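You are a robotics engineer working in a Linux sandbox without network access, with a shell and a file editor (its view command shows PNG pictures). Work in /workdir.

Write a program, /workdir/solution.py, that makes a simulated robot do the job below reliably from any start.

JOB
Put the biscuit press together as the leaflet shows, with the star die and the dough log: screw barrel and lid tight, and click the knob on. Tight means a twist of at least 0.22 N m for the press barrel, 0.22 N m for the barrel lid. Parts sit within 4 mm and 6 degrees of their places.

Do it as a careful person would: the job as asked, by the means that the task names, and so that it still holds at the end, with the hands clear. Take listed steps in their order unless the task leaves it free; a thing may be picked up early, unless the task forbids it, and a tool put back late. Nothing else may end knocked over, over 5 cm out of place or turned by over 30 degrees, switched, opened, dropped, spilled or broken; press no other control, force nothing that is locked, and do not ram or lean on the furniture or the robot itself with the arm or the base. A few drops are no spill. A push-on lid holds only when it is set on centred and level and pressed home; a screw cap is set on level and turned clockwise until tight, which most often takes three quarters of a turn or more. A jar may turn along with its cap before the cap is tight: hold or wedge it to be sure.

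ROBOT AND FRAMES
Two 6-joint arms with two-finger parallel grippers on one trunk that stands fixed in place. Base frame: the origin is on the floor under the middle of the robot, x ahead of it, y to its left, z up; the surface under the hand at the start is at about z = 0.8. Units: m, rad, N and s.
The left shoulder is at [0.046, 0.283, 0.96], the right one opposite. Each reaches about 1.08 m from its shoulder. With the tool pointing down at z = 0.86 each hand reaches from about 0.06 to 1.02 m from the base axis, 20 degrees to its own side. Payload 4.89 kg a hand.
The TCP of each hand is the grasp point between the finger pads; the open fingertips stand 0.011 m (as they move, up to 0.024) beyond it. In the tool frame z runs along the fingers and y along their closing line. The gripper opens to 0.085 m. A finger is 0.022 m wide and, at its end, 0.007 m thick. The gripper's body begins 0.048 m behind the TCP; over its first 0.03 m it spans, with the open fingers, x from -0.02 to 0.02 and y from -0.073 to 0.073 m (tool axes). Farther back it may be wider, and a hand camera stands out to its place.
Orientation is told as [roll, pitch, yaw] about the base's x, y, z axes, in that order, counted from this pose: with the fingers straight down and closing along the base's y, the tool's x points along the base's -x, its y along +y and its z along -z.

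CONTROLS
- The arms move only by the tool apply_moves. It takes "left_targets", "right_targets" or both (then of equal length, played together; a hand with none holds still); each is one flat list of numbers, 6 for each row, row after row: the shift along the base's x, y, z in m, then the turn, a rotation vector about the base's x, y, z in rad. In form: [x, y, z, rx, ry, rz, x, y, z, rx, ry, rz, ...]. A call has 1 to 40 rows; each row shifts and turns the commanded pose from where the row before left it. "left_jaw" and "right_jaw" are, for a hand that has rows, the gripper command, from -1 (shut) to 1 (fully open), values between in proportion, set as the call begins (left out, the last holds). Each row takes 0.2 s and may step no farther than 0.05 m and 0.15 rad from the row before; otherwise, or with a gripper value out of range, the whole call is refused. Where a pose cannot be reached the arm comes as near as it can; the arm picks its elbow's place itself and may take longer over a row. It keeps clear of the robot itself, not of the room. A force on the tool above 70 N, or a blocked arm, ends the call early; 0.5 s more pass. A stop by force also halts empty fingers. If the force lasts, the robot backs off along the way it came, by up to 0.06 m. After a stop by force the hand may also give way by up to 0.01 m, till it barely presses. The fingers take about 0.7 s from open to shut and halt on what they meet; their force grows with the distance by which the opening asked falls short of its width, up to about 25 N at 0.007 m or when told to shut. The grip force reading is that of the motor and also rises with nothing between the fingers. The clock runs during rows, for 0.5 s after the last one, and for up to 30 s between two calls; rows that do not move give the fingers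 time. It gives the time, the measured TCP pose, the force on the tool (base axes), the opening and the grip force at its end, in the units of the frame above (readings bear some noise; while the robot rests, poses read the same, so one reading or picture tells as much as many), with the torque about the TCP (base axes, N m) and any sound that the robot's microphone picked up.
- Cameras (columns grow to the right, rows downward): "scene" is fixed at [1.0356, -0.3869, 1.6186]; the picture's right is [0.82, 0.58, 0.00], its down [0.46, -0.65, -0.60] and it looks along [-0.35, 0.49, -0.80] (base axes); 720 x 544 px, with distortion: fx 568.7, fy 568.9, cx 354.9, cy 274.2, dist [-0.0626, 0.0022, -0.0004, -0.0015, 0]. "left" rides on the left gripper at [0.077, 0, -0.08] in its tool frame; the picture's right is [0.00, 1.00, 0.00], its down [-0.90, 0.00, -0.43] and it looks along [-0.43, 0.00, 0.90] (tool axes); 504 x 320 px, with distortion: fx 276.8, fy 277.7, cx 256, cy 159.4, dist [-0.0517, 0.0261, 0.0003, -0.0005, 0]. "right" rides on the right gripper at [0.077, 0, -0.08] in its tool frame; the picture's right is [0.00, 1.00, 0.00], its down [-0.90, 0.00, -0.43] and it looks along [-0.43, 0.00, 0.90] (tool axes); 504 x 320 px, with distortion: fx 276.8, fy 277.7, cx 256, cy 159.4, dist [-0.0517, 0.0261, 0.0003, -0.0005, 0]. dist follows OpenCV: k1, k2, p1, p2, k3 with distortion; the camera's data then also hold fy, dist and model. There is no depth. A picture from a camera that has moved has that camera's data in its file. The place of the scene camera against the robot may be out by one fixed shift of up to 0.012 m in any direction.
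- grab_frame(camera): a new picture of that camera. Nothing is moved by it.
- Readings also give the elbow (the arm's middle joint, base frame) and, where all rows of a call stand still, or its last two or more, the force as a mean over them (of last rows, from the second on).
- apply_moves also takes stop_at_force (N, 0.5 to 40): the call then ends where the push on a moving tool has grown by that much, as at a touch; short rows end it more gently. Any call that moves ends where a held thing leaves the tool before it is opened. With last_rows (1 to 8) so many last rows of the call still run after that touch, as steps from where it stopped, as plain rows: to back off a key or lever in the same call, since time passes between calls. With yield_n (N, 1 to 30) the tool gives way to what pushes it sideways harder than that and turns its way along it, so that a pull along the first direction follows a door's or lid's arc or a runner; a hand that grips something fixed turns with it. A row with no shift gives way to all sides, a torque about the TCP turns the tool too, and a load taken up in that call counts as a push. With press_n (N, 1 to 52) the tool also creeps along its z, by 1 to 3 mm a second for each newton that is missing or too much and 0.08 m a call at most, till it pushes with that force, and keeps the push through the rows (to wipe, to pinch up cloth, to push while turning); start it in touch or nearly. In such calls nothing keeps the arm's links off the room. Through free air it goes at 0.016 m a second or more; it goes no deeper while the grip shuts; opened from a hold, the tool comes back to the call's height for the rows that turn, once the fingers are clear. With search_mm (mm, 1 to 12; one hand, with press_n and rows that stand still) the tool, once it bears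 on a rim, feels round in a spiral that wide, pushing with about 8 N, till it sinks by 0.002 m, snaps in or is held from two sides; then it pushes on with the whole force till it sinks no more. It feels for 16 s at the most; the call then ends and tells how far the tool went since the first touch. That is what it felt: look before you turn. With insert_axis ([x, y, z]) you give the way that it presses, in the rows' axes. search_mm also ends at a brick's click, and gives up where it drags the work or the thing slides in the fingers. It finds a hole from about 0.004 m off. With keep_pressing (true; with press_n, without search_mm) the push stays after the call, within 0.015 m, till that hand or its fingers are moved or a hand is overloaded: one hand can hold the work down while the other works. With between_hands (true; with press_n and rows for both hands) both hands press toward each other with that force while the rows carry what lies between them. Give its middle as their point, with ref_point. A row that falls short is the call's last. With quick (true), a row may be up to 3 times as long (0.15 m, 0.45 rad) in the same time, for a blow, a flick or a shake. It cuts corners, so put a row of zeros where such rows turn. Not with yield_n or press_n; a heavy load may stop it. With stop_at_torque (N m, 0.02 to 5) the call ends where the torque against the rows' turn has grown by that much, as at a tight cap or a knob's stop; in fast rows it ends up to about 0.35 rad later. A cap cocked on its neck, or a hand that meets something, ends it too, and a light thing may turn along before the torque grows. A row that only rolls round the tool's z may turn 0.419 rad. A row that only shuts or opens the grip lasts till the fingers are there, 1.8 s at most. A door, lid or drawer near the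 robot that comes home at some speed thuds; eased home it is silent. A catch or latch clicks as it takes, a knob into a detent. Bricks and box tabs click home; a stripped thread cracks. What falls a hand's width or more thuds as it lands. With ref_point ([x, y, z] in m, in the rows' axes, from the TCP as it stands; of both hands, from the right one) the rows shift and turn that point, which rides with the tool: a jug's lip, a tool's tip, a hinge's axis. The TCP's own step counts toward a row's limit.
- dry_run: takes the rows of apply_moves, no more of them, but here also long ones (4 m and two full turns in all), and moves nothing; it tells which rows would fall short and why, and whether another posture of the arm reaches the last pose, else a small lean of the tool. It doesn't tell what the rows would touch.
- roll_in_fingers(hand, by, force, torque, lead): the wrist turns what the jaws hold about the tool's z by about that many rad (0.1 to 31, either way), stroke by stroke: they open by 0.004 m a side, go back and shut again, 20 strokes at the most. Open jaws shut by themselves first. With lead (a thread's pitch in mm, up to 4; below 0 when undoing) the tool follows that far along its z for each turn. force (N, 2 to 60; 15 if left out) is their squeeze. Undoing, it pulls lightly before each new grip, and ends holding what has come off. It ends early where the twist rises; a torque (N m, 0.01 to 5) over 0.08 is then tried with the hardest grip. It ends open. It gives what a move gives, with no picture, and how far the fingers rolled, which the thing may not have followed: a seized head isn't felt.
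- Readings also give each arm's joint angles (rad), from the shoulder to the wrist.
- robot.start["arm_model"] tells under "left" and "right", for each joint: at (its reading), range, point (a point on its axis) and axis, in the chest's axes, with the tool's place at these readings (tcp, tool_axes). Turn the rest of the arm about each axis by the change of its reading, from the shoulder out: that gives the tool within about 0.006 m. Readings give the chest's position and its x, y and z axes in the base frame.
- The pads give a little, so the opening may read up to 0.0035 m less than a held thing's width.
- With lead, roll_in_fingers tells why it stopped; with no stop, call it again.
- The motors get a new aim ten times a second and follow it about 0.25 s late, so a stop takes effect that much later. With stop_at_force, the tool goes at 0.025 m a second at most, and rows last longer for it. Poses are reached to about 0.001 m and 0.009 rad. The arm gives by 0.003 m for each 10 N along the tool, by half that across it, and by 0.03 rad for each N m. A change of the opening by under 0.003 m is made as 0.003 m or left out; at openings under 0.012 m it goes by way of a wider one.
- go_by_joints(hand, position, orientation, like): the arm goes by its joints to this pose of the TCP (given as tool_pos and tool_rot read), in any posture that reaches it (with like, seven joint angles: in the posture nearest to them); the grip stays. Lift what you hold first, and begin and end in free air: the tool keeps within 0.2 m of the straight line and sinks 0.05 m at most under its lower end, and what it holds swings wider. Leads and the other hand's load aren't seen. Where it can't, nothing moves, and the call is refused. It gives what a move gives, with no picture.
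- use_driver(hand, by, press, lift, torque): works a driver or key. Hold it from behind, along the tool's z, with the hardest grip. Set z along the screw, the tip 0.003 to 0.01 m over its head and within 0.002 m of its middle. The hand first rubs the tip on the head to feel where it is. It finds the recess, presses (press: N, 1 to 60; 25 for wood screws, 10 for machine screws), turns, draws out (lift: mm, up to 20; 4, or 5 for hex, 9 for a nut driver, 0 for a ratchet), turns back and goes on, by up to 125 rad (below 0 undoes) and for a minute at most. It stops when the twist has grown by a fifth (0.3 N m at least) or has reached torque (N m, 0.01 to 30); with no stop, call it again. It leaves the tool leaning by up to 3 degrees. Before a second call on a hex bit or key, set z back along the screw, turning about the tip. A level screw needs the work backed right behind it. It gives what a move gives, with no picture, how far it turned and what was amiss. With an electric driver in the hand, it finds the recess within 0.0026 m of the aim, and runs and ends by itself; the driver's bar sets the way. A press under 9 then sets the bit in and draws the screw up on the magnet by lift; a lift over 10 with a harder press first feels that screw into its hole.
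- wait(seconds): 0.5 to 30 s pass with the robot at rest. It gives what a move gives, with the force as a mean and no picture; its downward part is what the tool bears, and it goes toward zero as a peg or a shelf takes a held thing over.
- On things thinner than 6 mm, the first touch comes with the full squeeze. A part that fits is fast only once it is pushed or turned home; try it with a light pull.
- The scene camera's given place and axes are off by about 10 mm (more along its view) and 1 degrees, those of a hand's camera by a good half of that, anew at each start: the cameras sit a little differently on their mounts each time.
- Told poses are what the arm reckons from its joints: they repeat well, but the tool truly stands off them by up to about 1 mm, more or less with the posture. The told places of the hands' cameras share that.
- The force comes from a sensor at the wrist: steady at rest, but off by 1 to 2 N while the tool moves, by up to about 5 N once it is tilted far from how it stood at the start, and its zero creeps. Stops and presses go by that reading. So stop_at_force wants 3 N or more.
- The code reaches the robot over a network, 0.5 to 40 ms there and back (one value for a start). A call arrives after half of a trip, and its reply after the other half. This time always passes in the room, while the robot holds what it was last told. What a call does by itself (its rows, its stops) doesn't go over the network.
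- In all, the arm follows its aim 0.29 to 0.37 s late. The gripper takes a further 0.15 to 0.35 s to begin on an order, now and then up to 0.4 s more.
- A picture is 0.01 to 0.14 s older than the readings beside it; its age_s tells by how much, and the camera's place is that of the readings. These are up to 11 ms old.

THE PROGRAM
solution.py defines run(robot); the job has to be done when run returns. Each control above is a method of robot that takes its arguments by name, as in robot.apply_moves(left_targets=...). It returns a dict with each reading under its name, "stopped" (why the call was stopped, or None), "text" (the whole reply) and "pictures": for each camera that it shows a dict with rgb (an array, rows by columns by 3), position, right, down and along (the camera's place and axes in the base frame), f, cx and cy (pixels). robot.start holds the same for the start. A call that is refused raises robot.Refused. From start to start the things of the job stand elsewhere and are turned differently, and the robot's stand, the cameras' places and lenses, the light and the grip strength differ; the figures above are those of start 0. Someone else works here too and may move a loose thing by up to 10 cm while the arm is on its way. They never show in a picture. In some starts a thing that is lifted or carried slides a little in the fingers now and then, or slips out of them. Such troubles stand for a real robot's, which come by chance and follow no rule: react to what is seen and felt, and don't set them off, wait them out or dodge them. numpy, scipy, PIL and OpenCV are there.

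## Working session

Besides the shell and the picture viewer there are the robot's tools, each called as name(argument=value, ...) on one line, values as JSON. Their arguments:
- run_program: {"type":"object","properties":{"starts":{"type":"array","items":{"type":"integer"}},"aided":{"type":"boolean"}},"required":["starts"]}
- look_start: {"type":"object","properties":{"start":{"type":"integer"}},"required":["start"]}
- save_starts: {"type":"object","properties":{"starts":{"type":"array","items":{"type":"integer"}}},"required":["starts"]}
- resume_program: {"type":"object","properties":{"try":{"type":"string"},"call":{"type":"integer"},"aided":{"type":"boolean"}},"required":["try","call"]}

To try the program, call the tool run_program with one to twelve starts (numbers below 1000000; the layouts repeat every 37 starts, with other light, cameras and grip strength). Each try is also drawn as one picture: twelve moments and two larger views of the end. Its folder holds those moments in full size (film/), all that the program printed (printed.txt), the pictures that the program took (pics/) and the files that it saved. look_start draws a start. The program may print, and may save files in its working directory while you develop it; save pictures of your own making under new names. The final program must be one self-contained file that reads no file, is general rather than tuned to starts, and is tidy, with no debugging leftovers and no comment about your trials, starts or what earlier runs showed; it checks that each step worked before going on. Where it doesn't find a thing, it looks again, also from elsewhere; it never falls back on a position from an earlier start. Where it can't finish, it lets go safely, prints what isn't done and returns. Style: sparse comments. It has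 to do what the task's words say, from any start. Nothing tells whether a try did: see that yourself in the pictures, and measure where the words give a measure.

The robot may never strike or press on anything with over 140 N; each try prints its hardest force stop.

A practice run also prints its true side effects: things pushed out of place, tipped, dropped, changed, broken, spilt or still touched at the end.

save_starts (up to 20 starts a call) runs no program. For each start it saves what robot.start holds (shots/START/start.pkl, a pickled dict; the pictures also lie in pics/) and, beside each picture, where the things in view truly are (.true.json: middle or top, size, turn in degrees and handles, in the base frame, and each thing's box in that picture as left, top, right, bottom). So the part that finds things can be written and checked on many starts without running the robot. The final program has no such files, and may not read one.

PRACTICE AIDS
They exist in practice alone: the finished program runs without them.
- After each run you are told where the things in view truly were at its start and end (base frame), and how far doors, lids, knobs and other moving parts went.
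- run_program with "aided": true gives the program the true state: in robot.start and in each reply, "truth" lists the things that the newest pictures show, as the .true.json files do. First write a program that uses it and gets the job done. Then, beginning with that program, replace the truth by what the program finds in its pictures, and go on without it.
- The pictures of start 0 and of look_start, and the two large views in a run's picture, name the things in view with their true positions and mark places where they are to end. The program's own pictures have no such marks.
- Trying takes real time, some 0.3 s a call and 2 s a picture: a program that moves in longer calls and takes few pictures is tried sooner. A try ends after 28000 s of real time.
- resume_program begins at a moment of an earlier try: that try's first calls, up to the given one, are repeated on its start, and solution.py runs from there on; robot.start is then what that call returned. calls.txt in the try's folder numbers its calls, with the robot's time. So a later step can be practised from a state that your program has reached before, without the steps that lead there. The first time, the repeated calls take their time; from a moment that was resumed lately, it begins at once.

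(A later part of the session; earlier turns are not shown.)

```bash
cd /workdir; ls; wc -l src/*.py dev/*.py; cat src/00_head.py src/10_arm.py src/20_shapes.py
```

```text
dev
pics
runs
shots
solution.py
src
start0
view
   75 src/00_head.py
  120 src/10_arm.py
  119 src/20_shapes.py
  160 src/30_view.py
   75 src/40_fit.py
  161 src/45_find.py
  220 src/50_motion.py
  162 src/60_grasp.py
  278 src/70_job.py
    6 dev/build.py
   27 dev/col.py
   17 dev/col2.py
   49 dev/collect.py
   32 dev/data.py
   71 dev/dims.py
   11 dev/kin.py
   36 dev/lib.py
    3 dev/load.py
   10 dev/sheet.py
    7 dev/sheet2.py
   10 dev/t1.py
   10 dev/t2.py
   34 dev/t3.py
    9 dev/t4.py
   21 dev/t_kin.py
   11 dev/tab.py
 1734 total
"""Assembles the biscuit press: die, barrel, dough log, piston, lid, collar, knob."""
from dataclasses import dataclass
from functools import cache
from itertools import product

import cv2
import numpy as np
from scipy import ndimage
from scipy.spatial.transform import Rotation

X, Y, Z = np.eye(3)
TOOL_DOWN = np.diag([-1.0, 1.0, -1.0])
TABLE = 0.8
MM = 0.001


class Trouble(Exception):
    """A step went wrong in a way that a new look and another try may mend."""


def unit(v):
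    v = np.asarray(v, float)
    return v / np.maximum(np.linalg.norm(v, axis=-1, keepdims=True), 1e-12)


def spin(rotvec):
    return Rotation.from_rotvec(rotvec).as_matrix()


def frame(rot=np.eye(3), pos=(0, 0, 0)):
    rot, pos = np.asarray(rot), np.asarray(pos)
    pose = np.zeros(np.broadcast_shapes(rot.shape[:-2], pos.shape[:-1]) + (4, 4))
    pose[..., :3, :3], pose[..., :3, 3], pose[..., 3, 3] = rot, pos, 1
    return pose


def inv(pose):
    return np.linalg.inv(pose)


def carry(pose, points):
    return points @ np.swapaxes(pose[..., :3, :3], -1, -2) + pose[..., None, :3, 3]


def shifted(pose, offset):
    return frame(pos=offset) @ pose


def nudged(pose, step):
    """The pose after a shift and a turn about its own origin, both in base axes."""
    return frame(spin(step[3:]) @ pose[:3, :3], pose[:3, 3] + step[:3])


def difference(a, b):
    turn = Rotation.from_matrix(b[:3, :3] @ a[:3, :3].T).as_rotvec()
    return np.r_[b[:3, 3] - a[:3, 3], turn]


def angle(a, b):
    return np.arccos(np.clip(np.sum(unit(a) * unit(b), -1), -1, 1))


def heading(yaw):
    return np.stack([np.cos(yaw), np.sin(yaw), np.zeros_like(yaw)], -1)


def turn_between(a, b):
    axis = np.cross(a, b)
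    if np.linalg.norm(axis) < 1e-9:
        axis = np.cross(a, X if abs(a[0]) < 0.9 else Y)
    return spin(unit(axis) * angle(a, b))


def along(axis, pos):
    return frame(turn_between(Z, unit(axis)), pos)


# ---------------------------------------------------------------- the robot's body

OPEN = 0.085
CAMERA_AT = np.array([0.077, 0.0, -0.08])
CAMERA_MOUNT = frame(np.array([[0, 1, 0], [-0.903, 0, -0.43], [-0.43, 0, 0.903]]).T, CAMERA_AT)


def tip_reach(gap):
    """How far the fingertips stand beyond the TCP; the linkage swings them forward as they shut."""
    return np.sqrt(0.0575 ** 2 - (0.037 - (OPEN - gap) / 2) ** 2) - 0.0335


def beads(a, b, radius, count):
    points = np.linspace(a, b, count)
    return np.concatenate([points, np.full(points.shape[:-1] + (1,), radius)], -1)


def finger_spheres(gap):
    tip, side = tip_reach(gap), gap / 2
    spheres = [beads((x, side + y, tip - MM), (x, side + y + lean, tip - 0.036), MM, 6)
               for x in (-0.01, -0.005, 0, 0.005, 0.01) for y, lean in ((MM, 0), (0.0065, 0.004))]
    spheres += [beads((x, side + 0.011, tip - 0.01), (x, side + 0.012, tip - 0.03), 2 * MM, 3) for x in (-0.005, 0.005)]
    knuckle = (side + 0.025, tip - 0.051)
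    driver = (0.062 - (OPEN - gap) * 0.06, -0.089 + (OPEN - gap) * 0.28)
    for x in (-1, 1):
        spheres += [beads((x * 0.008, side + 0.01, tip - 0.04), (x * 0.008, *knuckle), 0.006, 3),
                    beads((x * 0.007, *knuckle), (x * 0.007, *driver), 0.007, 5),
                    beads((x * 0.015, side + 0.007, tip - 0.046), (x * 0.015, 0.013, -0.077), 0.005, 5)]
    spheres = np.concatenate(spheres)
    return np.concatenate([spheres, spheres * (1, -1, 1, 1)])


def hand_spheres(gap):
    camera = carry(CAMERA_MOUNT, np.array(list(product((-0.009, 0.009), (-0.007, 0.007), (-0.012,)))))
    return np.concatenate([
        finger_spheres(gap),
        beads((0, -0.01, -0.068), (0, 0.01, -0.068), 0.021, 3),
        beads((0, -0.022, -0.09), (0, 0.022, -0.09), 0.026, 2),
        beads((0, 0, -0.115), (0, 0, -0.265), 0.043, 6),
        beads((-0.046, -0.009, -0.085), (-0.046, -0.009, -0.112), 0.018, 2),
        beads((-0.046, 0.009, -0.085), (-0.046, 0.009, -0.112), 0.018, 2),
        beads((0.04, 0, -0.12), (0.07, 0, -0.105), 0.014, 3),
        np.c_[camera, np.full(4, 0.016)]])


HAND_BULK = np.r_[beads((0, 0, -0.07), (0, 0, -0.265), 0.05, 6), beads((0, -0.035, -0.02), (0, 0.035, -0.02), 0.035, 2),
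                  beads((-0.045, 0, -0.1), (0.08, 0, -0.09), 0.028, 2)]
OWN_FAR_LINKS = 15


def carry_spheres(pose, spheres):
    centres = carry(pose, spheres[:, :3])
    return np.concatenate([centres, np.broadcast_to(spheres[:, 3:], centres.shape[:-1] + (1,))], -1)


def apart(a, b):
    gaps = np.linalg.norm(a[..., :, None, :3] - b[..., None, :, :3], axis=-1) - a[..., :, None, 3] - b[..., None, :, 3]
    return gaps.min((-1, -2))


class Linkage:
    """Closed-form kinematics of one arm, elbow up and wrist as at the start."""

    def __init__(self, model, chest, sign):
        points, across = np.array(model["point"]), np.array(model["axis"][1])
        self.sign = sign
        self.base = points[0] + chest
        self.upper = np.linalg.norm(np.cross(points[3] - points[1], across))
        self.fore = np.linalg.norm(points[4] - points[3])
        self.wrist = abs((points[6] - points[5]) @ model["axis"][5])
        self.offset = (points[6] - points[0]) @ across
        self.hand = (np.array(model["tcp"]) - points[5]) @ model["tool_axes"][2]
        self.low, self.high = np.delete(model["range"], 2, 0).T + [[0.06], [-0.06]]
        self.low[2], self.low[4], self.high[4] = 0.14, 0.1, 2.65

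    def solve(self, pose):
        """Joint angles for tool poses, NaN where there are none."""
        tool_x, tool_z = pose[..., :3, 0], pose[..., :3, 2]
        centre = pose[..., :3, 3] - self.hand * tool_z - self.base
        with np.errstate(invalid="ignore"):
            pan = (np.arctan2(centre[..., 1], centre[..., 0])
                   - np.arcsin(self.offset / np.hypot(centre[..., 0], centre[..., 1])))
            out, side = heading(pan), heading(pan + np.pi / 2)
            pitch = np.arctan2(-np.sum(tool_z * out, -1), -tool_z[..., 2])
            r = np.sum(centre * out, -1) - self.wrist * np.cos(pitch)
            h = centre[..., 2] + self.wrist * np.sin(pitch)
            elbow = np.arccos((r * r + h * h - self.upper ** 2 - self.fore ** 2) / (2 * self.upper * self.fore))
            lift = np.arctan2(r, h) - np.arctan2(self.fore * np.sin(elbow), self.upper + self.fore * np.cos(elbow))
            back = np.sin(pitch)[..., None] * Z - np.cos(pitch)[..., None] * out
            roll = np.arctan2(np.sum(np.cross(back, tool_x) * tool_z, -1), np.sum(back * tool_x, -1))
            q = np.stack([self.sign * pan, lift, elbow, lift + elbow - pitch,
                          angle(tool_z, self.sign * side), self.sign * roll], -1)
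            return np.where(np.all((q > self.low) & (q < self.high), -1)[..., None], q, np.nan)

    def chain(self, q):
        pan, lift, elbow, wrist, bend, roll = (q[..., i, None] for i in range(6))
        out, side = heading(self.sign * pan[..., 0]), heading(self.sign * pan[..., 0] + np.pi / 2)
        pitch = lift + elbow - wrist
        ahead = np.cos(pitch) * out - np.sin(pitch) * Z
        tool_z = self.sign * side * np.cos(bend) - (np.sin(pitch) * out + np.cos(pitch) * Z) * np.sin(bend)
        tool_x = -ahead * np.cos(roll) - np.cross(tool_z, ahead) * np.sin(self.sign * roll)
        first = self.base + self.upper * (np.sin(lift) * out + np.cos(lift) * Z)
        second = first + self.fore * (np.sin(lift + elbow) * out + np.cos(lift + elbow) * Z)
        tcp = second + self.offset * side + self.wrist * ahead + self.hand * tool_z
        pose = frame(np.stack([tool_x, np.cross(tool_z, tool_x), tool_z], -1), tcp)
        return pose, first, second, self.offset * side, ahead

    def pose(self, q):
        return self.chain(q)[0]

    def spheres(self, q):
        _, elbow, wrist, offset, ahead = self.chain(q)
        links = [beads(self.base + offset, elbow + offset, 0.058, 6),
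                 beads(elbow + offset, elbow, 0.068, 3),
                 beads(elbow, wrist, 0.046, 9),
                 beads(wrist - 0.2 * offset, wrist + offset, 0.045, 5),
                 beads(wrist + offset - 0.03 * ahead, wrist + offset + self.wrist * ahead, 0.045, 4)]
        return np.moveaxis(np.concatenate(links), 0, -2)


# ---------------------------------------------------------------- the things

class Piece:
    """A solid lofted through rings of corners, with samples along all its edges."""

    def __init__(self, rings, spacing):
        beside, above = np.roll(rings, -1, 1), np.roll(rings, -1, 0)
        faces = unit(np.cross(np.roll(beside, -1, 0) - rings, above - beside))
        start, run, one, other = (np.stack(pair).reshape(-1, 3) for pair in (
            (rings, rings), (beside - rings, above - rings),
            (faces, faces), (np.roll(faces, 1, 0), np.roll(faces, 1, 1))))
        length = np.linalg.norm(run, axis=1)
        counts = np.ceil(length / spacing).astype(int)
        edge = np.repeat(np.arange(len(counts)), counts)
        share = (np.concatenate([np.arange(n) for n in counts]) + 0.5) / counts[edge]
        self.samples = np.stack([start[edge] + share[:, None] * run[edge], unit(run)[edge], one[edge], other[edge]], 1)
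        self.corners = rings.reshape(-1, 3)


class Block(Piece):
    def __init__(self, size, centre, lean=0.0):
        self.half, self.place = np.array(size) * MM / 2, frame(spin(Y * lean), np.array(centre) * MM)
        square = np.array([(1, 1), (-1, 1), (-1, -1), (1, -1)])
        rings = np.array([np.c_[square * scale, np.full(4, z)] for scale, z in ((0, -1), (1, -1), (1, 1), (0, 1))])
        super().__init__(carry(self.place, rings * self.half), max(0.003, self.half.max() * 0.042))

    def distance(self, points):
        beyond = np.abs((points - self.place[:3, 3]) @ self.place[:3, :3]) - self.half
        return np.linalg.norm(np.maximum(beyond, 0), axis=-1) + np.minimum(beyond.max(-1), 0)


class Turned(Piece):
    """A body of revolution; its profile is (radius, height) in mm, anticlockwise."""
    CELL, MARGIN = 0.25, 40

    def __init__(self, profile, x=0.0):
        profile = np.array(profile, float)
        self.place = X * x * MM
        around = heading(np.linspace(0, 2 * np.pi, int(np.clip(profile[:, 0].max() / 2, 5, 14)) * 4, endpoint=False))
        super().__init__((profile[:, :1, None] * around + profile[:, 1:, None] * Z) * MM + self.place, 0.004)
        self.origin = np.array([0, profile[:, 1].min() - self.MARGIN])
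        solid = np.zeros(((profile.max(0) + self.MARGIN - self.origin) / self.CELL).astype(int), np.uint8)
        cv2.fillPoly(solid, [np.round((profile - self.origin) / self.CELL).astype(np.int32)[:, ::-1].copy()], 1)
        self.table = (ndimage.distance_transform_edt(1 - solid) - ndimage.distance_transform_edt(solid)) * self.CELL

    def distance(self, points):
        r = np.hypot(points[..., 0] - self.place[0], points[..., 1]) / (MM * self.CELL)
        z = (points[..., 2] / MM - self.origin[1]) / self.CELL
        i, j = np.clip(r, 0, self.table.shape[0] - 1), np.clip(z, 0, self.table.shape[1] - 1)
        return (self.table[(i + 0.5).astype(int), (j + 0.5).astype(int)] + np.hypot(r - i, z - j) * self.CELL) * MM


class Shape:
    def __init__(self, colour, *pieces):
        self.colour, self.pieces = colour, pieces
        self.samples = np.concatenate([p.samples for p in pieces])
        self.crease = np.sum(self.samples[:, 2] * self.samples[:, 3], 1) < 0.6
        self.corners = np.concatenate([p.corners for p in pieces])
        self.low, self.high = self.corners.min(0), self.corners.max(0)
        self.middle = (self.low + self.high) / 2
        self.radius, self.height = self.high[0], self.high[2]
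        self.reach = np.linalg.norm(self.corners - self.middle, axis=1).max()

    def distance(self, points):
        return np.min([p.distance(points) for p in self.pieces], 0)


def tube(inner, outer, bottom, top):
    return [(inner, bottom), (outer, bottom), (outer, top), (inner, top)]


SHAPES = {
    "board": Shape("blue", Block((280, 440, 12), (0, 0, 6))),
    "leaflet": Shape("grey", Block((3, 421, 302), (-75.8, 0, 135.3), lean=-0.526)),
    "stand": Shape("red", Block((129.4, 109.4, 12.6), (0, 0, 6.3)),
                   *(Block((29.6, 23.2, 7), (x, 0, 57.2)) for x in (-46.8, 46.8)),
                   *(Turned(tube(0, 5.4, 12.6, 64.7), x) for x in (-52.3, 52.3)),
                   Turned(tube(18.7, 33.9, 53.7, 60.7)),
                   Turned([(17.7, 60.7), (26.5, 60.7), (26.5, 74.5), (24.2, 74.5), (24.2, 72.1), (17.7, 72.1)])),
    "die": Shape("yellow", Turned(tube(0, 22.6, 0, 11.6))),
    "flower die": Shape("green", Turned(tube(0, 22.6, 0, 11.8))),
    "ribbon die": Shape("white", Turned(tube(0, 22.9, 0, 11.6))),
    "barrel": Shape("grey", Turned([(28.4, 0), (32.1, 0), (32.1, 25.8), (24.5, 26.2), (24.5, 87.8), (21.1, 87.8),
                                    (21.1, 22), (28.4, 22)])),
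    "log": Shape("tan", Turned([(0, 0), (17.5, 0), (19.5, 2), (19.5, 48.4), (17.5, 50.4), (0, 50.4)])),
    "piston": Shape("white", Turned(tube(0, 20.3, 0, 11.3)), Turned(tube(0, 4.8, 11.3, 74))),
    "lid": Shape("black", Turned([(25.5, 0), (29, 0), (29, 16.4), (5.6, 16.4), (5.6, 11), (25.5, 11)])),
    "collar": Shape("yellow", Turned(tube(5.6, 12, 0, 15.8))),
    "knob": Shape("black", Turned([(5.5, 0), (10.7, 0), (10.7, 15), (18.8, 15.8), (18.8, 24.7), (13, 27.8), (6, 29.2),
                                   (0, 29.6), (0, 11), (5.5, 11)])),
}


@dataclass(eq=False)
class Thing:
    name: str
    pose: np.ndarray
    score: float = 0.0

    @property
    def shape(self):
        return SHAPES[self.name]

    @property
    def axis(self):
        return self.pose[:3, 2]

    @property
    def foot(self):
        return self.pose[:3, 3]

    @property
    def middle(self):
        return self.foot + self.pose[:3, :3] @ self.shape.middle

    def distance(self, points):
        return self.shape.distance((points - self.foot) @ self.pose[:3, :3])
```

```bash
cd /workdir; cat src/30_view.py src/40_fit.py src/45_find.py
```

```text
# ---------------------------------------------------------------- pictures

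BOARD_RGB = np.array([90, 120, 146])
ANY = (-999, 999)
COLOURS = {  # ranges of hue in degrees, of saturation and of log brightness
    "red": ((-12, 17), (0.2, 9), ANY),
    "brown": ((17, 45), (0.2, 9), ANY),
    "tan": ((46, 66), (0.24, 9), ANY),
    "yellow": ((66, 112), (0.2, 9), ANY),
    "green": ((122, 188), (0.2, 9), ANY),
    "blue": ((195, 240), (0.18, 9), ANY),
    "black": (ANY, (-1, 0.17), (0, 4.6)),
    "grey": (ANY, (-1, 0.17), (4.25, 9)),
    "white": (ANY, (-1, 0.17), (4.7, 9)),
}
MARCH = np.geomspace(0.002, 0.16, 32)


def within(value, limits, softness):
    return np.clip(0.5 + np.minimum(value - limits[0], limits[1] - value) / softness, 0, 1)


def colour_maps(rgb):
    r, g, b = np.moveaxis(np.log(np.maximum(rgb, 0) + 12), -1, 0)
    hue, saturation = (np.degrees(np.arctan2(g - b, r - g)) + 60) % 360 - 60, np.hypot(g - b, r - g)
    return {name: np.float32(within(hue, hues, 6) * within(saturation, saturations, 0.08) * within((r + g + b) / 3, levels, 0.25))
            for name, (hues, saturations, levels) in COLOURS.items()}


class View:
    """One picture, freed of distortion, with the robot's own body masked out."""

    def __init__(self, room, camera):
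        picture = room.robot.grab_frame(camera=camera)["pictures"][camera]
        self.room, self.camera = room, camera
        self.told = frame(np.array([picture["right"], picture["down"], picture["along"]]).T, picture["position"])
        self.focal = np.array([picture["f"], picture.get("fy", picture["f"])])
        self.centre = np.array([picture["cx"], picture["cy"]])
        lens = np.vstack([np.c_[np.diag(self.focal), self.centre], Z])
        size = picture["rgb"].shape[1::-1]
        maps = cv2.initUndistortRectifyMap(lens, np.array(picture.get("dist", np.zeros(5))), None, lens, size, cv2.CV_32FC1)
        self.rgb = cv2.remap(np.float32(picture["rgb"]), *maps, cv2.INTER_CUBIC, borderMode=cv2.BORDER_REPLICATE)
        smooth = cv2.GaussianBlur(self.rgb, (0, 0), 0.6)
        self.slopes = [cv2.Scharr(smooth, cv2.CV_32F, *order, scale=1 / 32) for order in ((1, 0), (0, 1))]
        self.open = self.past_robot()
        bluish = (smooth[..., 2] > 1.35 * smooth[..., 0]) & (smooth[..., 1] > 1.15 * smooth[..., 0]) & (self.open > 0)
        if camera not in room.gains and bluish.sum() > 4000:
            room.gains[camera] = np.float32(BOARD_RGB / np.median(smooth[bluish], 0))
        self.colours = colour_maps(smooth * room.gains.get(camera, 1))

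    def past_robot(self):
        mask = np.zeros(self.rgb.shape[:2], np.uint8)
        mask[3:-3, 3:-3] = 1
        for arm in self.room.arms:
            spheres = np.r_[arm.hand(arm.pose), arm.linkage.spheres(arm.joints)]
            depth = carry(inv(self.pose), spheres[:, :3])[:, 2]
            margin = 0.003 if arm.name == self.camera else 0.012
            for pixel, radius, z in zip(self.project(spheres[:, :3]), spheres[:, 3], depth):
                if z > 1.5 * radius + 0.02:
                    cv2.circle(mask, np.int32(pixel.round()), int((radius + margin) * self.focal[0] / z) + 1, 0, -1)
        return mask

    def past(self, things):
        mask = self.open.copy()
        for thing in things:
            points = carry(thing.pose, thing.shape.samples[thing.shape.crease, 0])
            points = points[(points - self.eye) @ self.pose[:3, 2] > 0.03]
            if len(points):
                cv2.fillConvexPoly(mask, cv2.convexHull(np.int32(self.project(points).round())), 0)
        return mask

    @property
    def pose(self):
        return self.told @ self.room.mounts[self.camera]

    @property
    def eye(self):
        return self.pose[:3, 3]

    def project(self, points):
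        pose = self.pose
        local = (points - pose[:3, 3]) @ pose[:3, :3]
        return np.clip(local[..., :2] / np.maximum(local[..., 2:], 1e-6), -9, 9) * self.focal + self.centre

    def sample(self, image, pixels):
        grid = np.float32(pixels).reshape(len(pixels), -1, 2)
        return cv2.remap(image, grid, None, cv2.INTER_LINEAR).reshape(pixels.shape[:-1] + image.shape[2:])

    def sees(self, points):
        return self.sample(self.open, self.project(points)) > 0

    def hidden(self, points, things):
        sight = unit(self.eye - points)
        hidden = np.zeros(len(points), bool)
        for thing in things:
            miss = np.linalg.norm(np.cross(thing.middle - points, sight), axis=1)
            near = np.flatnonzero(~hidden & (miss < thing.shape.reach))
            if len(near):
                hidden[near] = thing.distance(points[near, None] + MARCH[:, None] * sight[near, None]).min(1) < -0.3 * MM
        return hidden

    def edges(self, thing, others=(), rough=False):
        """The thing's edges as this view shows them (rough: a few samples of the outline), or None."""
        shape = thing.shape
        toward = (self.eye - thing.foot) @ thing.pose[:3, :3] - shape.samples[:, 0]
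        facing = np.einsum("nkj,nj->kn", shape.samples[:, 2:], toward) > 0
        outline = facing[0] != facing[1]
        shown = np.flatnonzero(outline if rough else outline | shape.crease & facing[0])
        shown = shown[::1 + rough * (len(shown) // 100)]
        shown = shown[self.sees(carry(thing.pose, shape.samples[shown, 0]))]
        blockers = [thing, *(other for other in others if other.name != thing.name)]
        shown = shown[~self.hidden(carry(thing.pose, shape.samples[shown, 0]), blockers)]
        return Edges(self, thing, shape.samples[shown], outline[shown], rough) if len(shown) > 5 else None


class Edges:
    """Samples of a thing's edges in one view, and the search for them across their direction."""

    def __init__(self, view, thing, samples, outline, rough):
        self.view, self.outline, self.rough = view, outline, rough
        self.colour, self.size = view.colours[thing.shape.colour], thing.shape.reach
        self.points = carry(thing.pose, samples[:, 0])
        self.pixels = view.project(self.points)
        moves = (view.project(self.points[:, None] + 1e-5 * np.eye(3)) - self.pixels[:, None]) / 1e-5
        rot = thing.pose[:3, :3]
        across = unit(np.einsum("nj,njk->nk", samples[:, 1] @ rot.T, moves))[:, ::-1] * (1, -1)
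        outward = np.einsum("nj,njk,nk->n", (samples[:, 2] + samples[:, 3]) @ rot.T, moves, across)
        self.across = across * np.where(outward < 0, -1, 1)[:, None]
        self.rates = np.einsum("njk,nk->nj", moves, self.across)

    def read(self, image, steps):
        return self.view.sample(image, self.pixels[:, None] + np.array(steps)[:, None] * self.across[:, None])

    def search(self, reach):
        """How far off the best edge within so many pixels lies, and how much to trust it."""
        step = max(0.5, reach / 16)
        steps = np.arange(-reach - 2 * step, reach + 2.1 * step, step)
        if self.rough:
            strength = clear = 15 * np.maximum(self.read(self.colour, steps - 3 * step) - self.read(self.colour, steps + 3 * step), 0)
        else:
            gx, gy = (self.read(slope, steps) for slope in self.view.slopes)
            nx, ny = self.across.T[:, :, None, None]
            strength = np.linalg.norm(gx * nx + gy * ny, axis=-1)
            clear = np.maximum(strength - 2 * np.linalg.norm(gx * ny - gy * nx, axis=-1), 0)
        here, before, after = strength[:, 2:-2], strength[:, :-4], strength[:, 4:]
        peak = (here >= strength[:, 1:-3]) & (here > strength[:, 3:-1])
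        quality = peak * (clear * self.read(self.view.open, steps))[:, 2:-2]
        best = np.arange(len(here)), np.argmax(np.sqrt(quality) * np.exp(-(steps[2:-2] / reach) ** 2), 1)
        bend = np.maximum(2 * here[best] - before[best] - after[best], 1e-3)
        offsets = steps[2:-2][best[1]] + step * np.clip((after[best] - before[best]) / bend, -1, 1)
        return offsets, quality[best] ** 2 / (quality[best] ** 2 + 16)

    def pull(self, reach):
        """Rates, offsets and weights in units of the reach, which is in pixels or, where rough, in mm."""
        if self.rough:
            reach = max(4.0, min(reach * MM, self.size) * np.linalg.norm(self.rates, axis=1).mean())
        offsets, weights = self.search(reach)
        return self.rates / reach, offsets / reach, weights


# ---------------------------------------------------------------- fitting shapes to pictures

LOOSE = np.array([0.03, 0.03, 0.02, 0.6, 0.6, 0.6])
FLAT = np.array([0.03, 0.03, 1e-5, 1e-4, 1e-4, 0.6])
HELD = np.array([0.002, 0.001, 0.0004, 0.005, 0.01, 0.005])
SLID = np.array([0.008, 0.001, 0.008, 0.02, 0.4, 0.02])
ROUGH, FINE = (28, 20, 14, 9, 6), (4, 3, 2, 2)


def robust_step(rows, offsets, weights, slack, drift):
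    """Least squares that shrugs off wrong matches, with a spring toward where each unknown began."""
    step = np.zeros(len(slack))
    for width in 0.75, 0.4, 0.25:
        weighted = rows.T * 4 * weights / (1 + ((offsets - rows @ step) / width) ** 2)
        step = np.linalg.solve(weighted @ rows + np.diag(slack ** -2.0), weighted @ offsets - drift / slack ** 2)
    return step


def fit(thing, views, reaches, slack=LOOSE, others=(), axes=np.eye(3), riders=()):
    """Moves the thing until its edges lie on those in the pictures; slack is its freedom along and about the axes."""
    drift = np.zeros(6)
    for reach in reaches:
        seen = filter(None, (view.edges(each, others, reach > FINE[0]) for view in views for each in (thing, *riders)))
        found = [(edges.points, *edges.pull(reach)) for edges in seen]
        if not found:
            break
        points, rates, offsets, weights = map(np.concatenate, zip(*found))
        middle = thing.middle
        step = robust_step(np.c_[rates @ axes, np.cross(points - middle, rates) @ axes], offsets, weights, slack, drift)
        drift += step
        for each in thing, *riders:
            each.pose = frame(spin(axes @ step[3:]), middle + axes @ step[:3]) @ shifted(each.pose, -middle)
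    return thing


def agreement(thing, views, others=()):
    """From 0 to 1: how well the pictures bear out the thing's edges and colour where it is thought to be."""
    sharp, coloured = [], []
    for edges in filter(None, (view.edges(thing, others) for view in views)):
        offsets, weights = edges.search(2)
        sharp.append(weights * np.exp(-(offsets / 1.2) ** 2))
        inside, outside = edges.read(edges.colour, (-2.5, 2.5))[edges.outline].T
        coloured.append(inside * (1 - 0.7 * outside))
    if not sharp or len(np.concatenate(coloured)) < 15:
        return 0.0
    return float(np.concatenate(sharp).mean() * np.sqrt(np.concatenate(coloured).mean()))


def calibrate(room, things, views, reaches):
    """Finds how the cameras sit on their mounts, along with the poses of things that stand flat."""
    cameras = list(room.mounts)
    slack = np.concatenate([[0.01] * 3 + [0.02] * 3] * len(cameras)
                           + [[0.0003] * 3 + [0.0005] * 3] * len(views) + [FLAT] * len(things))
    for reach in reaches:
        found = []
        for (v, view), (t, thing) in product(enumerate(views), enumerate(things)):
            edges = view.edges(thing, room.things.values(), reach > FINE[0])
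            if edges:
                (rates, offsets, weights), points, rot = edges.pull(reach), edges.points, view.pose[:3, :3]
                rows = np.zeros((len(points), len(slack) // 6, 6))
                rows[:, cameras.index(view.camera)] = -np.c_[rates @ rot, np.cross(points - view.eye, rates) @ rot]
                rows[:, len(cameras) + v] = rows[:, cameras.index(view.camera)]
                rows[:, t - len(things)] = np.c_[rates, np.cross(points - thing.foot, rates)]
                found.append((rows.reshape(len(points), -1), offsets, weights))
        if not found:
            return
        drift = np.zeros(len(slack))
        drift[:6 * len(cameras)] = np.ravel([difference(np.eye(4), room.mounts[camera]) for camera in cameras])
        steps = robust_step(*map(np.concatenate, zip(*found)), slack, drift).reshape(-1, 6)
        for camera, step in zip(cameras, steps):
            room.mounts[camera] = room.mounts[camera] @ nudged(np.eye(4), step)
        for thing, step in zip(things, steps[-len(things):]):
            thing.pose = nudged(thing.pose, step)


# ---------------------------------------------------------------- finding things

CELL = 0.005
GRID = np.stack(np.meshgrid(np.arange(0.25, 1.15, CELL), np.arange(-0.65, 0.7, CELL), [TABLE], indexing="ij"), -1)[:, :, 0]
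BOARD_TOP = TABLE + SHAPES["board"].height
TWO_ENDED = ("die", "flower die", "ribbon die", "log", "collar")
LOOSE_THINGS = ("flower die", "die", "collar", "lid", "knob", "ribbon die", "piston", "barrel", "log")
FOUND = 0.2


def colour_plans(views, colour, heights, known=()):
    """How much of a colour the views show at each place of some level planes, leaving out what is known."""
    points = GRID[:, :, None] + (np.array(heights)[:, None] - TABLE) * Z
    total, count = np.zeros((2,) + points.shape[:3])
    for view in views:
        pixels = view.project(points)
        seen = view.sample(view.past(known), pixels)
        total += seen * view.sample(view.colours[colour], pixels)
        count += seen
    return total / (count + 0.5) * (count >= min(3, len(views)))


def blobs(views, name, known):
    """Places where the views agree on a blob of the thing's colour and size, best first."""
    shape = SHAPES[name]
    size = shape.radius / CELL
    heights = BOARD_TOP + np.array({"stand": [0.012], "barrel": [0.025, 0.045]}.get(name, [0.0, 0.012, 0.024]))
    plans = ndimage.gaussian_filter(colour_plans(views, shape.colour, heights, known), (size / 2, size / 2, 0))
    response = plans - ndimage.grey_opening(plans, (int(3 * size) | 1, int(3 * size) | 1, 1))
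    best = response.max(-1)
    peaks = np.nonzero((best == ndimage.maximum_filter(best, int(2 * size) | 1)) & (best > 0.15))
    places = GRID[peaks] + Z * (heights[response.argmax(-1)[peaks], None] - TABLE)
    return places[np.argsort(-best[peaks])]


def floor_under(room, point):
    board = room.things["board"]
    return BOARD_TOP if board.distance(np.array([[*point[:2], BOARD_TOP]]))[0] < MM else TABLE


def nearest_views(views, point, count):
    showing = [view for view in views if view.sees(point[None])[0]]
    return sorted(showing, key=lambda view: np.linalg.norm(view.eye - point) / view.focal[0])[:count]


def guesses(room, name, place):
    """Ways in which the thing may be standing or lying at a place."""
    shape, floor = SHAPES[name], floor_under(room, place)
    if name == "stand":
        return [frame(spin(Z * yaw), (*place[:2], floor)) for yaw in np.arange(6) * np.pi / 6]
    ends = [Z] if name in TWO_ENDED or name == "piston" else [Z, -Z]
    sides = heading(np.arange(4 if name in TWO_ENDED else 8) * np.pi / 4)
    leaning = unit(heading(np.arange(6) * np.pi / 3) + 2 * Z) if name == "piston" else []
    lead = 0.006 if name == "piston" else shape.middle[2]
    return [along(axis, np.r_[place[:2], floor + (lead if axis[2] else shape.radius)] - axis * lead)
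            for axis in [*ends, *sides, *leaning]]


def settle(room, thing, views):
    """Refines a pose, and sets the thing exactly level where it seems to stand on the board or the table."""
    others = room.things.values()
    fit(thing, views, FINE, LOOSE, others)
    if thing.name in TWO_ENDED and thing.axis[2] < 0:
        thing.pose = along(-thing.axis, thing.foot + thing.axis * thing.shape.height)
    thing.score = agreement(thing, views, others)
    if abs(thing.axis[2]) > np.cos(0.2):
        up = Z * np.sign(thing.axis[2])
        floor = min(TABLE, BOARD_TOP, key=lambda z: abs(z + thing.shape.middle[2] - thing.middle[2]))
        foot = np.r_[thing.middle[:2], floor + thing.shape.height * (up[2] < 0)]
        level = fit(Thing(thing.name, frame(turn_between(thing.axis, up) @ thing.pose[:3, :3], foot)), views, FINE[1:], FLAT, others)
        level.score = agreement(level, views, others)
        if level.score > 0.88 * thing.score:
            return level
    return thing


def identify(room, name, place, views, hint=None):
    """The best fit of the named thing near a place."""
    views = nearest_views(views, place, 5)
    slack = FLAT if name == "stand" else LOOSE
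    tries = [fit(Thing(name, pose), views[:4], ROUGH + FINE[:1], slack) for pose in guesses(room, name, place)]
    if hint is not None:
        tries.append(fit(Thing(name, hint), views, FINE[:2], slack, room.things.values()))
    tries.sort(key=lambda thing: -agreement(thing, views[:4]))
    tries = [settle(room, thing, views) for thing in tries[:3]]
    sides = np.array([view.eye - place for view in views]).reshape(-1, 3)
    spread = angle(sides[:, None], sides).max(initial=0)
    for thing in tries:
        thing.score *= resting(room, thing) * min(1, spread / 0.8)
    return max(tries, key=lambda thing: thing.score)


def resting(room, thing):
    """1 where the thing touches what bears it, less where it would hover or be sunk in."""
    corners = carry(thing.pose, thing.shape.corners)
    gap = min(corners[:, 2].min() - TABLE, *(other.distance(corners).min() for other in room.things.values()
                                             if other.name != thing.name))
    return float(np.exp(-(max(abs(gap) - 0.003, 0) / 0.005) ** 2))


def search(room, name, views):
    """Looks for the named thing anywhere in the views."""
    known = [thing for thing in room.things.values() if thing.name not in (name, "board")]
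    found = [identify(room, name, place, views) for place in blobs(views, name, known)[:2 if name == "stand" else 5]]
    for thing in found:
        if any(other.name == name and np.linalg.norm(other.middle - thing.middle) < 0.015 for other in room.mistaken):
            thing.score *= 0.6
    return max(found, key=lambda thing: thing.score, default=Thing(name, np.eye(4)))


def find_board(views):
    plan = colour_plans(views, "blue", [BOARD_TOP])[..., 0] > 0.35
    labels, count = ndimage.label(ndimage.binary_opening(plan, iterations=2))
    cells = labels == 1 + np.argmax(np.bincount(labels.ravel(), minlength=2)[1:])
    if cells.sum() * CELL ** 2 < 0.04:
        return None
    centre, size, yaw = cv2.minAreaRect(np.float32(GRID[cells][:, :2]))
    yaw = np.radians((yaw + 90 * (size[0] > size[1]) + 90) % 180 - 90)
    return Thing("board", frame(spin(Z * yaw), (*centre, TABLE)))


def find_leaflet(room, views):
    """The leaflet stands between the robot and the board."""
    board = room.things["board"]
    tries = [fit(Thing("leaflet", board.pose @ frame(pos=(x, y, 0))), views, ROUGH + FINE, FLAT)
             for x, y in product((-0.15, -0.18, -0.21, -0.25), (-0.05, 0, 0.05))]
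    for thing in tries:
        thing.score = agreement(thing, views)
    return max(tries, key=lambda thing: thing.score)


class Clutter:
    """Whatever else stands on the table: the space that no view has shown to be empty."""
    LEVELS = np.arange(0.0175, 0.13, CELL)
    TALLEST = {"brown": 0.0, "blue": 0.012, "tan": 0.05}

    def __init__(self):
        self.voxels = GRID[:, :, None] + self.LEVELS[:, None] * Z
        self.empty = np.zeros(self.voxels.shape[:3], bool)

    def carve(self, views, things):
        for view in views:
            headroom = np.zeros(view.open.shape, np.float32)
            for colour, height in self.TALLEST.items():
                headroom[(view.colours[colour] > 0.7) & (view.open > 0)] = 1 - height
            headroom = cv2.erode(headroom, np.ones((3, 3), np.uint8))
            self.empty |= view.sample(headroom, view.project(self.voxels)) > 1 - self.LEVELS
        for thing in things:
            if thing.name != "board":
                near = np.linalg.norm((GRID - thing.middle)[..., :2], axis=-1) < thing.shape.reach + 0.02
                self.empty[near] |= np.logical_or.accumulate(thing.distance(self.voxels[near]) < 0.011, -1)
        solid = np.logical_and.accumulate(~self.empty, -1)
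        solid = ndimage.binary_opening(solid, np.ones((2, 2, 1), bool))
        self.table = np.float32(ndimage.distance_transform_edt(~solid) * CELL - CELL / 2)

    def distance(self, points):
        index = np.moveaxis((points - self.voxels[0, 0, 0]) / CELL, -1, 0)
        above = np.maximum(points[..., 2] - self.voxels[0, 0, -1, 2], 0)
        return np.hypot(np.maximum(ndimage.map_coordinates(self.table, index, order=1, mode="nearest"), 0), above)
```

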